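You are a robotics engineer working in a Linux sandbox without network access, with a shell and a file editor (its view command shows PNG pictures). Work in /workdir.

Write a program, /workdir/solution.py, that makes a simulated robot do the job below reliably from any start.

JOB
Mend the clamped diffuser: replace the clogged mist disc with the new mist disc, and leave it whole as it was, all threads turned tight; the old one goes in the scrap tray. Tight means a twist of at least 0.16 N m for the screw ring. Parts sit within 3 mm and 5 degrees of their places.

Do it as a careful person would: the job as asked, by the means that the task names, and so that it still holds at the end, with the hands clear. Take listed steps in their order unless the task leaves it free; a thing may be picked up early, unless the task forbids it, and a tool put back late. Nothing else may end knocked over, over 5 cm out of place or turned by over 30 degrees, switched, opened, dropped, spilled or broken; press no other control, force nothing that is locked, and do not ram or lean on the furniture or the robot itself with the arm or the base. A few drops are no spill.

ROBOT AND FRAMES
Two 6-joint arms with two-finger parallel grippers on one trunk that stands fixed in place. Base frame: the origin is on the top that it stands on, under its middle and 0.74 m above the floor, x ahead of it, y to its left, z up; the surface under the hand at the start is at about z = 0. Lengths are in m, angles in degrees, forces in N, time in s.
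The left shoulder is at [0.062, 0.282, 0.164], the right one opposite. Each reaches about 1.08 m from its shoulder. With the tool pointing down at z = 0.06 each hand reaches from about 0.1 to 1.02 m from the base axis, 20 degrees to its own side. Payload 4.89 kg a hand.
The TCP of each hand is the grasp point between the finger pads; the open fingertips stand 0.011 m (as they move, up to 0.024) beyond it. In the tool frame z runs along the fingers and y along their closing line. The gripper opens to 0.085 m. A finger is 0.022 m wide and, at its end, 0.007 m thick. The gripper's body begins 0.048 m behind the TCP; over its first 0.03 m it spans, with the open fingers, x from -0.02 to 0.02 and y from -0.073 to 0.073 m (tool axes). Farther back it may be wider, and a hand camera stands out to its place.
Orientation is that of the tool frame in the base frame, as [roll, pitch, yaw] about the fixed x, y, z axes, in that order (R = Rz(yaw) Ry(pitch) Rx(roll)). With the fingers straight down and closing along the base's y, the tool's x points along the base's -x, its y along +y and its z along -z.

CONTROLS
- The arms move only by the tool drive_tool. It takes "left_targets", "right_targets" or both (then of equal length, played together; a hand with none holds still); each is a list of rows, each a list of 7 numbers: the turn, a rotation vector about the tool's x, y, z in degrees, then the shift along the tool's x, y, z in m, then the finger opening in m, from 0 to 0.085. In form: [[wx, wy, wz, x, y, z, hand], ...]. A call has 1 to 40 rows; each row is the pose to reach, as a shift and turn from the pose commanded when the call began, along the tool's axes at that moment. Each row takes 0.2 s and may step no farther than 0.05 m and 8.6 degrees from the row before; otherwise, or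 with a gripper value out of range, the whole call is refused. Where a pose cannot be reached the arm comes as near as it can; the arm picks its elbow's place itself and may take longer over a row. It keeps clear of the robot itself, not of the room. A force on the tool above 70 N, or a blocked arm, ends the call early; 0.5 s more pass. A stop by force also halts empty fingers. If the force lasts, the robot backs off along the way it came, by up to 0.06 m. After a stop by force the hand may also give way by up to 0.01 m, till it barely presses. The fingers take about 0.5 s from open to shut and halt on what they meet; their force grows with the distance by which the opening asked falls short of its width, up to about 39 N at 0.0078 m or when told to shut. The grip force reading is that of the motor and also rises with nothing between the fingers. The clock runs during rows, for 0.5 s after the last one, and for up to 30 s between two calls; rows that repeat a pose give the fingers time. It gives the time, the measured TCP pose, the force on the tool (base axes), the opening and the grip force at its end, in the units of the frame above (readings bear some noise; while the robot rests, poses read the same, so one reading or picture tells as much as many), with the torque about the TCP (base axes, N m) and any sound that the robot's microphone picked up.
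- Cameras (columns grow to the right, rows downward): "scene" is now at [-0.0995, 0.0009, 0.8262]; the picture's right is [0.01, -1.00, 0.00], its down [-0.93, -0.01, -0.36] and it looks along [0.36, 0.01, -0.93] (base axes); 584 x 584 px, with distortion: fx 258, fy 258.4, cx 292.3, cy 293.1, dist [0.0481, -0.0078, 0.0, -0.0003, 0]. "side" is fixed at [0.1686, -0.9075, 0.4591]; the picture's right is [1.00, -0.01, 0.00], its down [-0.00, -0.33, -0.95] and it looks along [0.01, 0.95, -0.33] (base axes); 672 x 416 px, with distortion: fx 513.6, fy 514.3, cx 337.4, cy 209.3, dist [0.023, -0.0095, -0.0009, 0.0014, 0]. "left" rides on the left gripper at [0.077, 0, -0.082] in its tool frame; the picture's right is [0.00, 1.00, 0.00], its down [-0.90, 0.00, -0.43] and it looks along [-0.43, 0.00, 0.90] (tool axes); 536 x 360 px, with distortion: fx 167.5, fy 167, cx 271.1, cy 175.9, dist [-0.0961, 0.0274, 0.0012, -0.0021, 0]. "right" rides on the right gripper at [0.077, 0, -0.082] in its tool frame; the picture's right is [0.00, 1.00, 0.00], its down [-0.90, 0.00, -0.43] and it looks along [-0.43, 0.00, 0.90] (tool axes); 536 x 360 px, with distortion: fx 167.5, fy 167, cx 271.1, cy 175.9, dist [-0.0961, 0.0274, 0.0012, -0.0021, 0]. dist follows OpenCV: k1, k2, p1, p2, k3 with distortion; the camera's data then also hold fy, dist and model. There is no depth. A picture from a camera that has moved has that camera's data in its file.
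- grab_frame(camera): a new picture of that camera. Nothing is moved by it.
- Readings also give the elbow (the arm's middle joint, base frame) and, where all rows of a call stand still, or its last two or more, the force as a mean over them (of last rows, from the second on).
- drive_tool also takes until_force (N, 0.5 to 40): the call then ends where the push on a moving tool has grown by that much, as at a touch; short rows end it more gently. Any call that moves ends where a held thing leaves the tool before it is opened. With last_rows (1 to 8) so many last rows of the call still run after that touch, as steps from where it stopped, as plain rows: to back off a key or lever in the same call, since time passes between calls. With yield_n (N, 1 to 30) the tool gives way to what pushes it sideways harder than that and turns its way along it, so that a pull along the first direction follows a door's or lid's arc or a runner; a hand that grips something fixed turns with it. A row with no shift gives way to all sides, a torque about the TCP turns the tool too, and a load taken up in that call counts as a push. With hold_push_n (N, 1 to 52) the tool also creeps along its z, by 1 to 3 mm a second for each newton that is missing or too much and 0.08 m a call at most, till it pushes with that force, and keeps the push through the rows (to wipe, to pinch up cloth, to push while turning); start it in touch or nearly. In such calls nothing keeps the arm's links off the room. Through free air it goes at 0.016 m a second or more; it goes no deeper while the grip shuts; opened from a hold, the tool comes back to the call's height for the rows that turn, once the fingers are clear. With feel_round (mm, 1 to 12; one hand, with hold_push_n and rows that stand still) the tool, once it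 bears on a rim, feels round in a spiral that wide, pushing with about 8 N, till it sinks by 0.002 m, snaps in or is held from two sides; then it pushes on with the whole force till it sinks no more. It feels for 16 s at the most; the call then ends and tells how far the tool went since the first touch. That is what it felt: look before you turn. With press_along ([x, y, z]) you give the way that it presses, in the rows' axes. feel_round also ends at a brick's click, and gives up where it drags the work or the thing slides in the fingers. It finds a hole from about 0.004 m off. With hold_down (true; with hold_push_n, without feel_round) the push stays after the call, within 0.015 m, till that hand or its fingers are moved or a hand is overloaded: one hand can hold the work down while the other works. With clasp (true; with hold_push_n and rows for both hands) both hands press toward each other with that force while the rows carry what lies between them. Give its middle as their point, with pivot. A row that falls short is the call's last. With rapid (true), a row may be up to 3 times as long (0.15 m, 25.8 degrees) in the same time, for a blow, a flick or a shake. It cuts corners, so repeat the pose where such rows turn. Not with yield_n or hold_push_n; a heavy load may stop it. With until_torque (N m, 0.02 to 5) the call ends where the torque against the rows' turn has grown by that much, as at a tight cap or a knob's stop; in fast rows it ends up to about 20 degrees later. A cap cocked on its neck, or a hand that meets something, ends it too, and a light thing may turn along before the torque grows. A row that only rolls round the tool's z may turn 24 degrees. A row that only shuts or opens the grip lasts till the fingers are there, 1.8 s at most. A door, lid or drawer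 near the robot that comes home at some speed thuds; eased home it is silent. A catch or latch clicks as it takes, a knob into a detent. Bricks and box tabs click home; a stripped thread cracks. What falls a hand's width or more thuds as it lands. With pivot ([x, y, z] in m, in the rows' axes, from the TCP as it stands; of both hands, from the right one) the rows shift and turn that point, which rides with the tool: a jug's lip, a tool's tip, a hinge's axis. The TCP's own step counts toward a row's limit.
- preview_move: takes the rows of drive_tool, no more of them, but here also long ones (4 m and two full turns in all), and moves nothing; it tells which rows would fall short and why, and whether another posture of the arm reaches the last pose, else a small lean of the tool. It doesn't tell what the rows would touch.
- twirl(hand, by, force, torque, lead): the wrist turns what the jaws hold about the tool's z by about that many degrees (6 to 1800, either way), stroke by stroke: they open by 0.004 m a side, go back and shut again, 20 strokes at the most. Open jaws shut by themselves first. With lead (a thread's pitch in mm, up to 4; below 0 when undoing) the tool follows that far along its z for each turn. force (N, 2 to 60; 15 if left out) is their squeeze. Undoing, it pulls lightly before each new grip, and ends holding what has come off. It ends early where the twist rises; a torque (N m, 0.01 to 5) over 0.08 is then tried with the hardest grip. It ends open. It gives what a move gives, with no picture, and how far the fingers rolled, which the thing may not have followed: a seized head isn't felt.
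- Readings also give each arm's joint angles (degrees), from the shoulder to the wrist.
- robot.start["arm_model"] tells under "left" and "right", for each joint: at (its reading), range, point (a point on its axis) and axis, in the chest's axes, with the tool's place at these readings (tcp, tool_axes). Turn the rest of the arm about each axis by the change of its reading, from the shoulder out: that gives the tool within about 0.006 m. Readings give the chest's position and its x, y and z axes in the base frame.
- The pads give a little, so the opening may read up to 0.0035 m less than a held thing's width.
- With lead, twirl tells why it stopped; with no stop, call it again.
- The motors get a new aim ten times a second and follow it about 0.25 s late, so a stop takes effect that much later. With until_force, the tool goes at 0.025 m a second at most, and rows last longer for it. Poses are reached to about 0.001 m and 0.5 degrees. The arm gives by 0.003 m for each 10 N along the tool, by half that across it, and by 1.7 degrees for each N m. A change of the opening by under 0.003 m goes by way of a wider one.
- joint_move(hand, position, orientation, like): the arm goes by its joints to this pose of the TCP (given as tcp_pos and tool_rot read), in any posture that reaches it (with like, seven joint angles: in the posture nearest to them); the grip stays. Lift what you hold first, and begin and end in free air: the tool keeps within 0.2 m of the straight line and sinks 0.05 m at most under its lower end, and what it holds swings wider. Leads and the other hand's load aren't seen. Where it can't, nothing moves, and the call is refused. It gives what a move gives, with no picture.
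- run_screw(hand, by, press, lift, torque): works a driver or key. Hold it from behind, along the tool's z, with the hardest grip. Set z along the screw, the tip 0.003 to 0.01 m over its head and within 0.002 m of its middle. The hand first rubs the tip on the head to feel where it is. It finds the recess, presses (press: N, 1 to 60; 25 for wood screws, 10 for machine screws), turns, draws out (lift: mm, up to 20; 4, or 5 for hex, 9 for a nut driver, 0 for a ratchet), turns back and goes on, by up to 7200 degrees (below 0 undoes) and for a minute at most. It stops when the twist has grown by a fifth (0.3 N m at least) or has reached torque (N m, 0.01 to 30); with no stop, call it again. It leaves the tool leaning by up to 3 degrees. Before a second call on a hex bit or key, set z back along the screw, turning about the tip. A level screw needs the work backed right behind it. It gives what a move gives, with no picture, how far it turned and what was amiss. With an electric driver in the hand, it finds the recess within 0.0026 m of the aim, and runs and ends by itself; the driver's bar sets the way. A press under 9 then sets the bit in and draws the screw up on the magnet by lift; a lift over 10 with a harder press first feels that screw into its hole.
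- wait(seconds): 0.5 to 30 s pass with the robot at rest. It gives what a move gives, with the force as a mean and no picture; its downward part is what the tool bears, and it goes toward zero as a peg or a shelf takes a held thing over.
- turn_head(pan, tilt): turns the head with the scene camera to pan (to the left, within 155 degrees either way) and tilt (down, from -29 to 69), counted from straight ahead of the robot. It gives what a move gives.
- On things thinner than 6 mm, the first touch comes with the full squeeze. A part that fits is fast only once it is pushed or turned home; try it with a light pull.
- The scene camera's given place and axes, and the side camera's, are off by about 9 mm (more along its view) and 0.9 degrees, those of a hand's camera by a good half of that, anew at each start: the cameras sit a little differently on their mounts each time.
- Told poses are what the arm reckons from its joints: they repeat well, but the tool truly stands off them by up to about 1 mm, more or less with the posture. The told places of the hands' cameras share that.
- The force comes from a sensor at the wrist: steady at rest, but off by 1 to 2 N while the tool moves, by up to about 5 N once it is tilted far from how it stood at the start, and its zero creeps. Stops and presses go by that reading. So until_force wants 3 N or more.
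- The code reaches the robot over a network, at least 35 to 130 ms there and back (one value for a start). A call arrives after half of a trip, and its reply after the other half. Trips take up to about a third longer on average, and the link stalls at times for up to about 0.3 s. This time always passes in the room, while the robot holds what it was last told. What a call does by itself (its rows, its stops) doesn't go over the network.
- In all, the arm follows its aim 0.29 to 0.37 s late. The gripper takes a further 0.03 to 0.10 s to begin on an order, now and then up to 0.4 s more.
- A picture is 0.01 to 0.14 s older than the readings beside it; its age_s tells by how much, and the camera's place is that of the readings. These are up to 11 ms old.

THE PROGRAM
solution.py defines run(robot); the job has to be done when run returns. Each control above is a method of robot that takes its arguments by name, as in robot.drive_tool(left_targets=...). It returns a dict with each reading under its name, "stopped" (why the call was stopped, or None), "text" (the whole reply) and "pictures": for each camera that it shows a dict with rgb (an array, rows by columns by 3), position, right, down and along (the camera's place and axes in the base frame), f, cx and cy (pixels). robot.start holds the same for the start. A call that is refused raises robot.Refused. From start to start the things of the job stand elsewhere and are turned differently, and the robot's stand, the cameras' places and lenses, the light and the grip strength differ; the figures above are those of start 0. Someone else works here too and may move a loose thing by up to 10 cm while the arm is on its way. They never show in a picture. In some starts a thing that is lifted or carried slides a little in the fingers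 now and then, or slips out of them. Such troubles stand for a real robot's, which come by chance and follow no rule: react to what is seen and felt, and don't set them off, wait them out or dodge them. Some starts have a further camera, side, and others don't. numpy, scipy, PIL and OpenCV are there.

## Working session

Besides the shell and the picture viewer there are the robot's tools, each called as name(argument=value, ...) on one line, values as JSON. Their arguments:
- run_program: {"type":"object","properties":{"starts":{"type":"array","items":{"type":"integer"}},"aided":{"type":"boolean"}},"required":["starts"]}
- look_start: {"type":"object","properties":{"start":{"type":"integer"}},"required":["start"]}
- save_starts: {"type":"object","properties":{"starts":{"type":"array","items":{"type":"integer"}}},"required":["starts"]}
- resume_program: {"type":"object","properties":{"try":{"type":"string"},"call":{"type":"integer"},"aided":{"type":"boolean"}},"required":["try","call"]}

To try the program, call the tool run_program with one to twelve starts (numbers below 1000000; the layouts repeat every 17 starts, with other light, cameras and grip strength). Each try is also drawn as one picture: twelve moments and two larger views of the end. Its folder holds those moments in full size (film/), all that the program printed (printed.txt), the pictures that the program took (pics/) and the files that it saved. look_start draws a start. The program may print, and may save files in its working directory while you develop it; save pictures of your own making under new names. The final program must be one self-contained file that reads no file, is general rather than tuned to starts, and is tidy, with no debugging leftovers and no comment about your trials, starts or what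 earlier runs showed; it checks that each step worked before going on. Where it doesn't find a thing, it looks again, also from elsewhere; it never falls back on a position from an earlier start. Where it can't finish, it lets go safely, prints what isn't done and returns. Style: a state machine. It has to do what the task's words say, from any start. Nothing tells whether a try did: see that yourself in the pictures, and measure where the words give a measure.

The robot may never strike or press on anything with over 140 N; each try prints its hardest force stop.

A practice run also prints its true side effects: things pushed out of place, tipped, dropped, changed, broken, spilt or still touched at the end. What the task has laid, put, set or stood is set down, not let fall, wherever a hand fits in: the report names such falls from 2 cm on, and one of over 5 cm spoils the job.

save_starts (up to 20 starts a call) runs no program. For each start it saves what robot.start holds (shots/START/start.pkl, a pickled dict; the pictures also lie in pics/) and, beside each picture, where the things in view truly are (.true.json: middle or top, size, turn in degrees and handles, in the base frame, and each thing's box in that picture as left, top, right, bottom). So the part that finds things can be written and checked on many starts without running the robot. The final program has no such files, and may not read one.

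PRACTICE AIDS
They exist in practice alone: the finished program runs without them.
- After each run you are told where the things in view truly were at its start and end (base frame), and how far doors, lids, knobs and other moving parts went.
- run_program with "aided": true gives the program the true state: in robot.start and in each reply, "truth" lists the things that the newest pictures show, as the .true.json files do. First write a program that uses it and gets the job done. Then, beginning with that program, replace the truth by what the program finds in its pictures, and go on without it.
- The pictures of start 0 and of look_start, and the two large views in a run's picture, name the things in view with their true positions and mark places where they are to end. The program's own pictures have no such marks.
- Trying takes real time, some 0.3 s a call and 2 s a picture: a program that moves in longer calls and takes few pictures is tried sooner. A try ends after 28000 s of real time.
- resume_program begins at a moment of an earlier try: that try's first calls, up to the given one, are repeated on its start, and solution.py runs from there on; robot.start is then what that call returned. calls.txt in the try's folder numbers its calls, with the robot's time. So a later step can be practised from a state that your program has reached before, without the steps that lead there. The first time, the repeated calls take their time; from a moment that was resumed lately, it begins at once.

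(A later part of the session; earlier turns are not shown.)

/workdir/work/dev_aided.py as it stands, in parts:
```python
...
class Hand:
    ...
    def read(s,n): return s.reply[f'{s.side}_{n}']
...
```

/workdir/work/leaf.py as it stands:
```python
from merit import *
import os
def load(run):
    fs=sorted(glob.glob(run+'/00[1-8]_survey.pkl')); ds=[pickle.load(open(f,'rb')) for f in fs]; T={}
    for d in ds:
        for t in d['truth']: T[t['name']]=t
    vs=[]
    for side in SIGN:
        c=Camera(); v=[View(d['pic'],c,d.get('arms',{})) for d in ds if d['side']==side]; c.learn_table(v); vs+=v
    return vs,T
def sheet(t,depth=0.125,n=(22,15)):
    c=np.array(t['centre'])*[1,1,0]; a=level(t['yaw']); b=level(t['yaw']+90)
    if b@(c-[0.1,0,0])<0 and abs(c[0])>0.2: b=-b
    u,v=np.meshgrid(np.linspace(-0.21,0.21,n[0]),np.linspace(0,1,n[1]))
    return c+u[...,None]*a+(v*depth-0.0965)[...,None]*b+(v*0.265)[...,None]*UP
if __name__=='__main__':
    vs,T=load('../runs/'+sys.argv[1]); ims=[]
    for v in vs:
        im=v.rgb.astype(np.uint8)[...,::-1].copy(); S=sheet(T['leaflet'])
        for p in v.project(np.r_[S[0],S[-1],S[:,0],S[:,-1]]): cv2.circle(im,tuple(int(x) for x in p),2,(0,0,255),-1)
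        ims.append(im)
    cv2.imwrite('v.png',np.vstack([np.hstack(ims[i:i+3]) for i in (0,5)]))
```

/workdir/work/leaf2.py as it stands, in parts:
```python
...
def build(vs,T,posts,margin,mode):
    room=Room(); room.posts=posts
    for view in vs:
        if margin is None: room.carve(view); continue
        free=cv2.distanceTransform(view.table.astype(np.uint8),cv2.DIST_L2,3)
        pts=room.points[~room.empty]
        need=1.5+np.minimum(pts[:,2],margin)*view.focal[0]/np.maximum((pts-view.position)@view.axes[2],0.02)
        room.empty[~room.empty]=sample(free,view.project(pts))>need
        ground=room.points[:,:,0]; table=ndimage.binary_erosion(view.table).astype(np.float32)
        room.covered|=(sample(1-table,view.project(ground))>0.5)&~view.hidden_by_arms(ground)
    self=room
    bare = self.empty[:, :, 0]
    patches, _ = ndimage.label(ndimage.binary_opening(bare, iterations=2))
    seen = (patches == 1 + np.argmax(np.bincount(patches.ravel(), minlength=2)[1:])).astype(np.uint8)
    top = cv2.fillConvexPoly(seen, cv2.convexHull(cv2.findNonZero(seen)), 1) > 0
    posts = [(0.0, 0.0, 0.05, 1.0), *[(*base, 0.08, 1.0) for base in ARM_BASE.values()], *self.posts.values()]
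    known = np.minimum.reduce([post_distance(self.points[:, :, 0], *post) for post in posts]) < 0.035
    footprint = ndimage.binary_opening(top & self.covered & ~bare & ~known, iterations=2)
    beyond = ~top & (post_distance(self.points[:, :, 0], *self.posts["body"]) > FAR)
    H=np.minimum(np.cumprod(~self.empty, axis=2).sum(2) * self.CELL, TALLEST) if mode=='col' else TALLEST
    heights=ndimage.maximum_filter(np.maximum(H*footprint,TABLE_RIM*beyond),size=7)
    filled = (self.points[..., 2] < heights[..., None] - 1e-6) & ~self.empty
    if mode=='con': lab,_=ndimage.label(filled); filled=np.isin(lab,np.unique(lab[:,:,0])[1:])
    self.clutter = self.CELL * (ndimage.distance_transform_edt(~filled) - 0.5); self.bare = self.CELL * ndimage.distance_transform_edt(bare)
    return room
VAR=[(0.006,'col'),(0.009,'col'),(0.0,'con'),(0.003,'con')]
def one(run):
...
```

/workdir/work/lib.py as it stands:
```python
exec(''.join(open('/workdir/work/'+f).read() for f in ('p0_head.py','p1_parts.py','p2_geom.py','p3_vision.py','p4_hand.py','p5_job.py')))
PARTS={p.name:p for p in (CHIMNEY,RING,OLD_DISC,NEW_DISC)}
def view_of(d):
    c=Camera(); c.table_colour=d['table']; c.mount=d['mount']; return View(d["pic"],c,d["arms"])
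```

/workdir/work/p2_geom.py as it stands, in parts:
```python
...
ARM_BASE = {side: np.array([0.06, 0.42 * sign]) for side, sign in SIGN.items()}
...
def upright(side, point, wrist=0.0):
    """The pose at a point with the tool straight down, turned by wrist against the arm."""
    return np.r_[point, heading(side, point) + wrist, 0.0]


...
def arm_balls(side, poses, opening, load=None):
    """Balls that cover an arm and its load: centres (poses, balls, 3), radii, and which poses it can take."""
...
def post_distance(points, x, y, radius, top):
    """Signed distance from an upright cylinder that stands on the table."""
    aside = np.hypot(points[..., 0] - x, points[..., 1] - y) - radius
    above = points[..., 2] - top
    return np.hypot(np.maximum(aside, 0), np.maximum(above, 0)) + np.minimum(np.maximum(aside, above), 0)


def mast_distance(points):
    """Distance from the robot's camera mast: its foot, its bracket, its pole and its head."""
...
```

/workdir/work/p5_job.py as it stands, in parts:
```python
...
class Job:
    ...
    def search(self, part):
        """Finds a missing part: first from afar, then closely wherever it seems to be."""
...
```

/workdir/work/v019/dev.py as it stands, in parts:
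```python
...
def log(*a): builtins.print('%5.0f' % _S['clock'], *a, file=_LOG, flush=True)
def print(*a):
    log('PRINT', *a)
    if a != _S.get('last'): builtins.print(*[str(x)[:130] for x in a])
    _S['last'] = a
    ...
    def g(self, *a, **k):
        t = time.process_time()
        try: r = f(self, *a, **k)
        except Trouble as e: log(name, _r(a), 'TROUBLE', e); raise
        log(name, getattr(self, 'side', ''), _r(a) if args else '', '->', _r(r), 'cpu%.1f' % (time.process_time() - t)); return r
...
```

View /workdir/work/v.png

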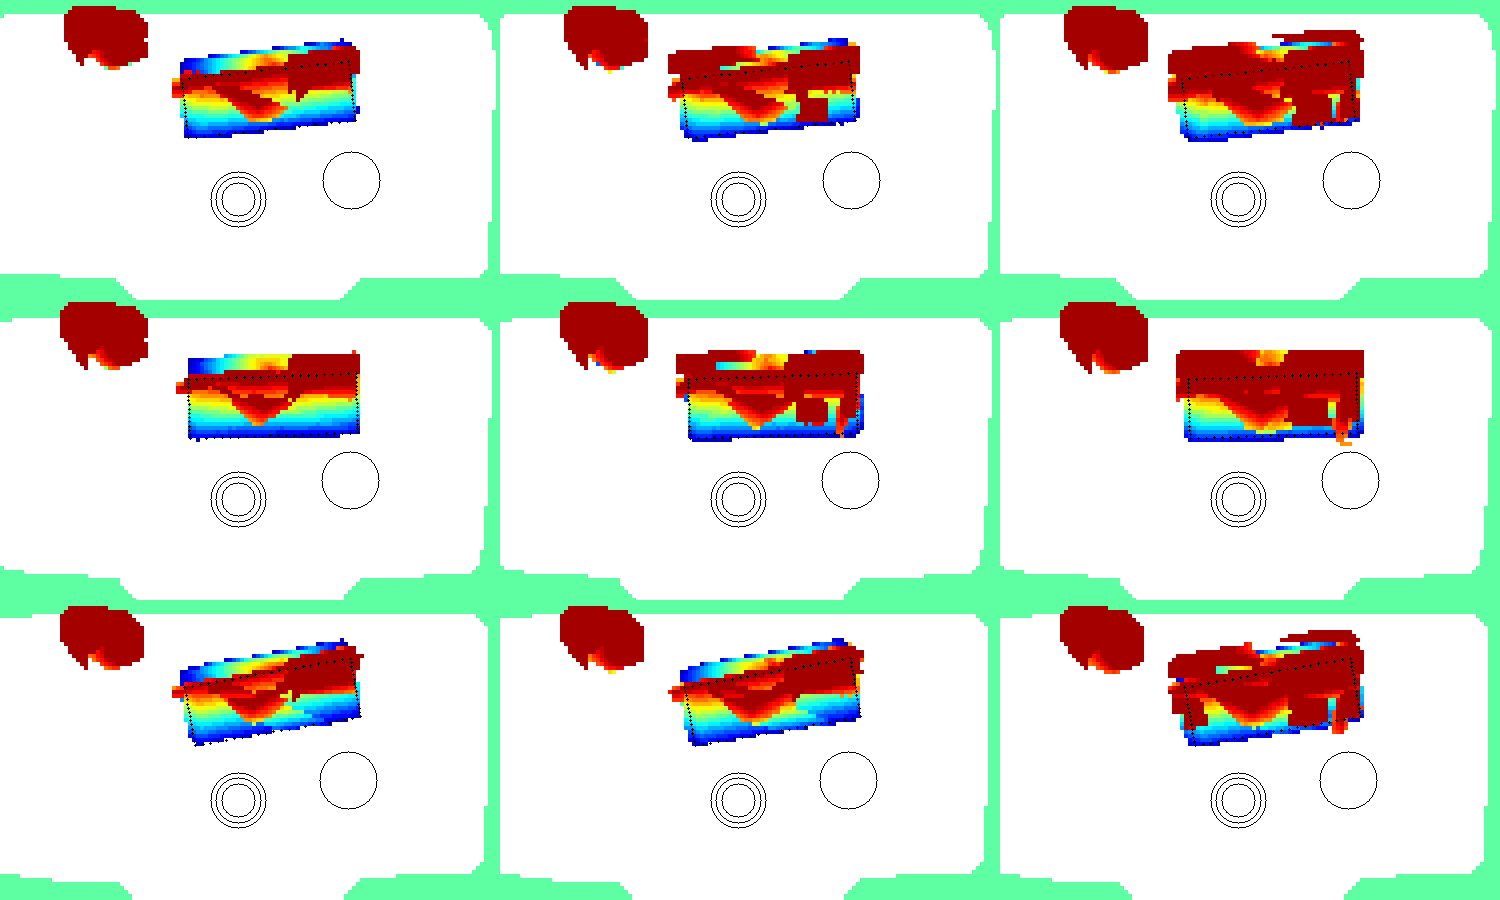

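```bash
cd /workdir/work; python3 - <<'E'
s=open('leaf2.py').read()
s=s.replace("    self.clutter = self.CELL * (ndimage.dist","""    if mode=='cone':
        for k in range(1,34): filled[:,:,k]&=ndimage.binary_dilation(filled[:,:,k-1],np.ones((3,3)))
    if mode=='plus':
        for k in range(1,34): filled[:,:,k]&=ndimage.binary_dilation(filled[:,:,k-1])
    self.clutter = self.CELL * (ndimage.dist""")
s=s.replace("VAR=[(0.006,'col'),(0.009,'col'),(0.0,'con'),(0.003,'con')]","VAR=[(0.003,'cone'),(0.006,'cone'),(0.003,'plus'),(0.006,'plus'),(0.009,'plus')]")
open('leaf2.py','w').write(s)
E
time python3 leaf2.py
```

```text
015_start29   -1 18  25  25 |  -2 20  25  25 |  -1 18  25  25 |  -2 19  25  25 |  -3 21  25  25
015_start31   -0 17  25  25 |  -1 19  25  25 |  -0 17  25  25 |  -1 19  25  25 |  -4 20  25  25
015_start32    1 15  25  25 |  -2 16  25  25 |   1 15  25  25 |  -2 16  25  25 |  -5 17  25  25
015_start33   -2 12  25  25 |  -4 13  25  25 |  -2 12  25  25 |  -4 13  25  25 |  -5 14  25  25
015_start34    1 16  25  18 |  -1 18  25  18 |   1 16  25  18 |  -1 17  25  18 |  -4 19  25  18
015_start35    1 15  25  25 |  -3 16  25  25 |   1 15  25  25 |  -3 16  25  25 |  -5 17  25  25
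015_start36    3 18  25  16 |   2 20  25  16 |   3 18  25  16 |   2 20  25  16 |  -3 21  25  16
015_start40    5 15  25   5 |   1 17  25   0 |   5 15  25   7 |   1 16  25   0 |   1 18  25   0
019_start1     3 15  25  25 |   1 16  25  25 |   3 15  25  25 |   1 15  25  25 |  -1 16  25  25
019_start27    2 19  25  25 |  -2 21  25  25 |   2 19  25  25 |  -2 20  25  25 |  -3 22  25  25
019_start28    3 17  25  18 |   2 18  25  18 |   3 17  25  18 |   2 18  25  18 |  -1 19  25  18
019_start3     7 18  25 -44 |   2 19  24 -44 |  17 17  25 -44 |   3 19  24 -44 |   2 21  23 -44
019_start6     6 15  25   0 |   4 17  25 -29 |   6 15  25   0 |   4 17  25 -29 |   3 18  25 -29
020_start0     3 16  25  18 |  -1 17  25  18 |   4 16  25  18 |  -1 17  25  18 |  -2 19  25  18
020_start10    6 19  25  25 |   4 20  25  25 |   6 19  25  25 |   4 20  25  25 |   1 21  25  25
020_start11   -1 16  25  18 |  -3 17  25  18 |  -1 16  25  18 |  -3 17  25  18 |  -5 18  25  18
020_start12    5 18  25  25 |   3 19  25  25 |   5 18  25  25 |   3 19  25  25 |   0 21  25  25
020_start13    4 16  25   1 |   0 17  25   1 |   4 16  25   1 |   0 17  25   1 |   0 18  25   1
020_start2     3 18  25  16 |   2 20  25  16 |   3 18  25  16 |   2 19  25  16 |  -3 21  25  16
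020_start30    1 16  25   1 |   0 17  25   1 |   1 16  25   1 |   0 17  25   1 |  -3 18  25   1
020_start37    3 18  25 -44 |   2 19  18 -44 |   3 17  25 -44 |   2 19  18 -44 |  -1 21  16 -44
020_start39    9 17  25 -39 |   7 19  25 -39 |   9 17  25 -39 |   7 19  25 -39 |   4 20  16 -39
020_start5     7 18  25 -39 |   1 20  24 -39 |   7 18  25 -39 |   1 20  24 -39 |  -3 21  23 -39
020_start7     2 18  25  25 |   2 20  25  25 |   2 18  25  25 |   2 20  25  25 |  -4 21  25  25
020_start8     3 17  25  25 |   1 18  25  25 |   3 17  25  25 |   1 18  25  25 |  -1 19  25  25
real	2m18.127s
user	4m20.901s
sys	0m10.654s
```

```bash
cd /workdir/runs/020_start5; ls film; tail -n 12 log.txt | cut -c1-250; python3 - <<'E'
import cv2,pickle,numpy as np,glob
a=[pickle.load(open(f,'rb'))['pic']['rgb'][...,::-1] for f in ('023_see.pkl','033_see.pkl')]
fs=sorted(glob.glob('film/*'))[-4:]
b=[cv2.imread(f) for f in fs]; print([x.shape for x in b])
b=[cv2.resize(x,(536,536)) for x in b]
cv2.imwrite('/workdir/work/v.png',np.vstack([np.hstack(a+[a[0]*0]),np.hstack(b[1:])]))
E
```

```text
00_0s.png
01_19s.png
02_40s.png
03_62s.png
04_87s.png
05_110s.png
06_214s.png
07_256s.png
08_311s.png
09_383s.png
10_460s.png
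11_516s.png
  476 PRINT While unscrewing the ring: something is under the screw ring.
  478 free_spot  () -> (P[0.2  0.18 0.  ] t180 yNone, [  0.1943   0.1832   0.0284 -29.1    -24.3   ]) cpu1.5
  485    stop right [0.194, 0.1831, 0.0459] [0.6, 2.0, 1.0] 0.0451 stopped in row 3 (right hand): touch  
  485 remove_ring () TROUBLE something is under the screw ring
  485 PRINT While unscrewing the ring: something is under the screw ring.
  486 free_spot  () -> (P[0.2  0.28 0.  ] t180 yNone, [  0.1937   0.2782   0.0284  15.9    -24.3   ]) cpu1.5
  492    stop right [0.1933, 0.2779, 0.0456] [0.0, 0.8, 0.7] 0.0451 stopped in row 3 (right hand): touch  
  493 free_spot  () -> (P[0.02 0.28 0.  ] t180 yNone, [  0.0137   0.2782   0.0284  15.9    -24.3   ]) cpu1.7
  500    stop right [0.0136, 0.2785, 0.0455] [0.1, 0.9, 0.3] 0.0451 stopped in row 3 (right hand): touch  
  501 free_spot  () -> (P[ 0.26 -0.2   0.  ] t180 yNone, [  0.2634  -0.2056   0.0284 120.9    -24.3   ]) cpu1.9
  514    stop right [0.2632, -0.2055, 0.0461] [0.7, -0.5, 1.9] 0.0451 stopped in row 3 (right hand): touch  
  516 PRINT Not done: unscrewing the ring; putting the clogged disc in the scrap tray; putting in the new disc; setting the ring on its thread; tightening the ring; putting back the chimney.
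[(400, 640, 3), (400, 640, 3), (400, 640, 3), (400, 640, 3)]
```

View /workdir/runs/020_start5/film.png

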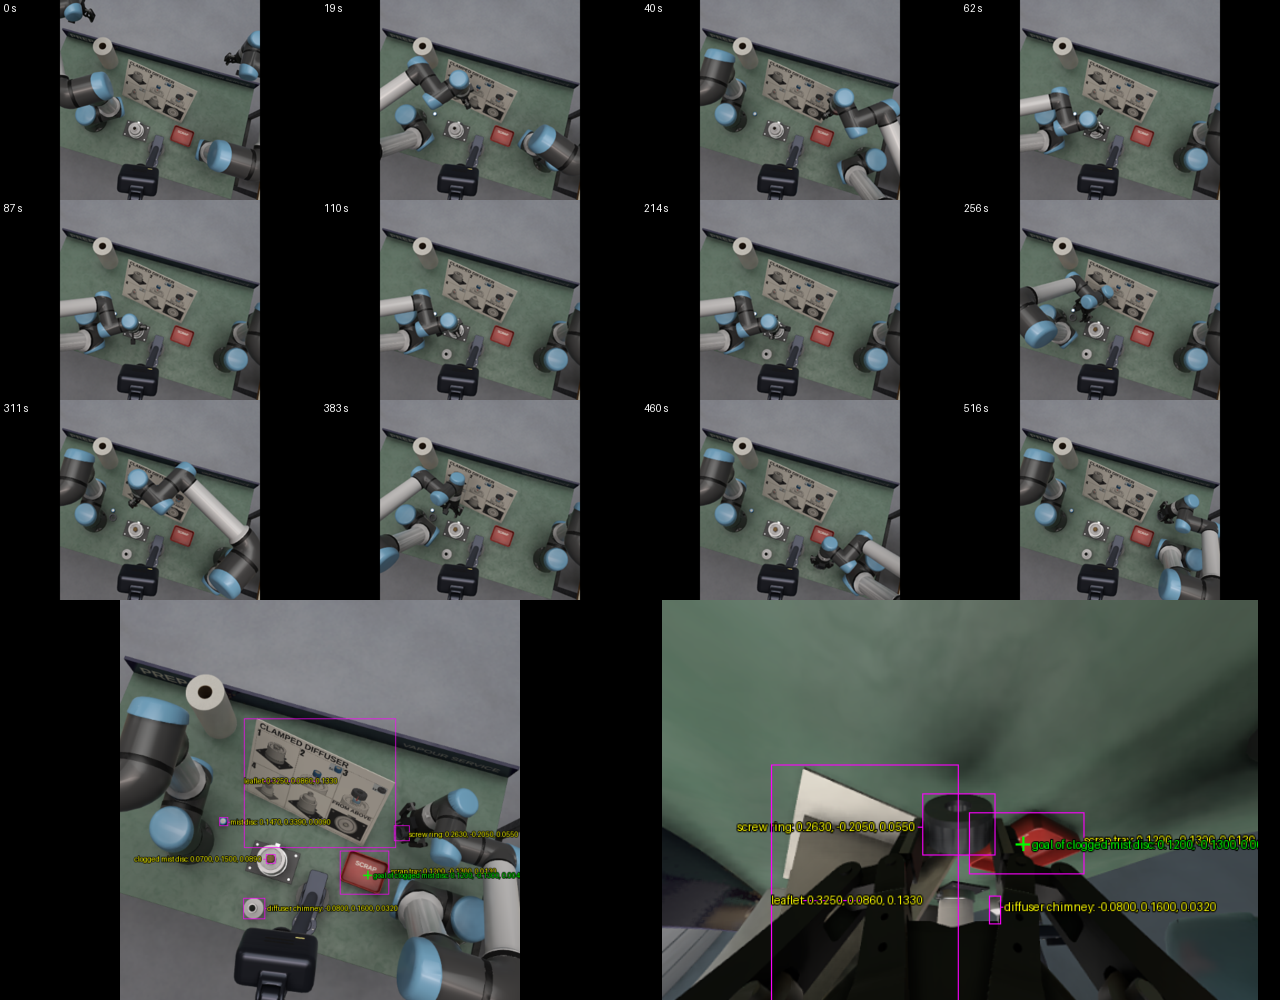

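```bash
cd /workdir/work; cat sight3.py; cat > blk3.py <<'E'
from lib import *
import re,glob
np.set_printoptions(suppress=True,precision=3,linewidth=200)
for f in sorted(glob.glob('../runs/020_*/log.txt')):
  for l in open(f):
    m=re.search(r'follow (\w+) False \[([^\]]*)\] err \[([^\]]*)\].*would meet the (r|o)',l)
    if not m: continue
    side=m[1]; pose=np.array(m[2].split(),float)+np.array(m[3].split(),float); out=[]
    for op in (0.042,0.064):
        c,r,_=arm_balls(side,pose,op); c=c[0]; g=mast_distance(c)-r; i=g.argmin(); out+=['mast',int(i),c[i],round(float(g[i]),3)]
    G=cdist(c[25:],c[:12])-r[25:,None]-r[:12]; i,j=np.unravel_index(G.argmin(),G.shape); out+=['self',int(i+25),int(j),round(float(G.min()),3)]
    out+=['hand',round(float(G[9:].min()),3),'base',round(float((post_distance(c[25:],*ARM_BASE[side],0.076,0.1)-r[25:]).min()),3)]
    print(f[8:-8],side,m[4],pose,*out)
for d in (0.258,0.27,0.3):
  for z in (0.03,0.11,0.18,0.25,0.4):
    c,r,_=arm_balls('left',upright('left',[0.06+d,0.42,z]),0.064); c=c[0]; G=cdist(c[25:],c[:12])-r[25:,None]-r[:12]; print(d,z,G[:9].min().round(3),G[9:].min().round(3))
E
python3 blk3.py
```

```text
from sight import *
import lib,inspect as I
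src=open('p2_geom.py').read(); a=src.index('    def sightings'); b=src.index('    def distance')
import textwrap; exec(textwrap.dedent(src[a:b]).replace('return floors[peaks][np.argsort(-scores[peaks])]','return floors[peaks][np.argsort(-scores[peaks])],np.sort(scores[peaks])[::-1],scores'))
rows=[]
for run,k in (('015_start36',0),('015_start38',0),('015_start39',0),('015_start40',0)):
    run='/workdir/runs/'+run; room,_,_=room_of(run); room.posts=P(run+'/room.pk')['posts']; room.posts.pop('screw ring',None)
    ds=[P(f) for f in sorted(glob.glob(run+'/*_look_around.pkl'))[k:k+3]]
    for n in list(room.posts):
        if n=='chimney':
            c=[x['centre'] for d in ds for x in d['truth'] if x['name']=='diffuser chimney' and 'centre' in x]
            if c: room.posts[n]=(*c[0][:2],0.03,0.064)
    t=np.array([x['centre'] for d in ds for x in d['truth'] if x['name']=='screw ring' and 'centre' in x][-1])
    f,s,sc=sightings(room,[view_of(d) for d in ds],RING); print(run,t,np.c_[f,s][:6].round(2).tolist())
    ims=[]; g=np.linspace(-.2,.2,320); X=np.stack(np.meshgrid(t[0]-g,t[1]-g,[0.016],indexing='ij'),-1)[:,:,0]
    for d in ds:
        v=view_of(d); im=sample(v.rgb,v.project(X))[:,:,::-1].copy(); cv2.circle(im,(160,160),24,(0,255,255),1); ims.append(im)
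    while len(ims)<3: ims.append(ims[0]*0)
    ij=np.clip(np.round((X[...,:2]-room.CORNER[:2])/0.01).astype(int),0,[119,159])
    m=np.stack([sc[ij[...,0],ij[...,1]]*400.]*3,-1); cv2.circle(m,(160,160),24,(0,255,255),1)
    rows.append(np.hstack(ims+[m]))
cv2.imwrite('v.png',np.clip(np.vstack(rows),0,255).astype(np.uint8))
020_start10 left r [  0.132   0.208   0.043  17.136 -40.   ] mast 40 [0.01  0.17  0.064] 0.095 mast 40 [0.01  0.17  0.064] 0.095 self 30 4 0.019 hand 0.108 base 0.081
020_start2 left r [   0.022    0.099    0.089 -219.547   49.9  ] mast 46 [0.014 0.076 0.081] 0.016 mast 46 [0.005 0.069 0.084] 0.009 self 30 2 0.024 hand 0.114 base 0.077
020_start30 left r [-0.044 -0.27   0.05   0.484 50.1  ] mast 12 [-0.001  0.106  0.484] 0.049 mast 12 [-0.001  0.106  0.484] 0.049 self 30 11 0.272 hand 0.387 base 0.482
020_start39 left r [ 0.179  0.202  0.133 37.483 50.   ] mast 12 [-0.077  0.249  0.56 ] 0.165 mast 12 [-0.077  0.249  0.56 ] 0.165 self 47 2 0.014 hand 0.014 base 0.12
020_start5 left r [ 0.174  0.331  0.11   5.474 48.1  ] mast 12 [-0.02   0.243  0.573] 0.172 mast 12 [-0.02   0.243  0.573] 0.172 self 42 2 0.024 hand 0.024 base 0.032
020_start7 right r [ 0.053  0.059  0.044 74.64  23.8  ] mast 46 [0.029 0.061 0.033] 0.006 mast 46 [0.019 0.065 0.037] 0.007 self 30 9 0.254 hand 0.306 base 0.347
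020_start7 right r [ 0.053  0.059  0.041 74.641 23.9  ] mast 46 [0.03  0.06  0.031] 0.006 mast 46 [0.019 0.065 0.034] 0.007 self 30 9 0.254 hand 0.306 base 0.346
020_start7 right r [ 0.053  0.06   0.042 74.641 23.9  ] mast 46 [0.029 0.061 0.031] 0.007 mast 46 [0.019 0.066 0.035] 0.007 self 30 9 0.254 hand 0.306 base 0.347
020_start7 right r [ 0.053  0.056  0.035 74.778 23.9  ] mast 46 [0.029 0.057 0.024] 0.003 mast 46 [0.019 0.062 0.028] 0.004 self 30 9 0.252 hand 0.305 base 0.342
020_start7 right r [ 0.053  0.056  0.035 74.778 23.9  ] mast 46 [0.029 0.057 0.024] 0.003 mast 46 [0.019 0.062 0.028] 0.004 self 30 9 0.252 hand 0.305 base 0.342
0.258 0.03 0.03 0.05
0.258 0.11 0.087 0.052
0.258 0.18 0.139 0.086
0.258 0.25 0.187 0.137
0.258 0.4 0.26 0.224
0.27 0.03 0.04 0.063
0.27 0.11 0.093 0.065
0.27 0.18 0.143 0.097
0.27 0.25 0.189 0.146
0.27 0.4 0.261 0.229
0.3 0.03 0.065 0.096
0.3 0.11 0.11 0.098
0.3 0.18 0.154 0.125
0.3 0.25 0.197 0.169
0.3 0.4 0.264 0.242
```

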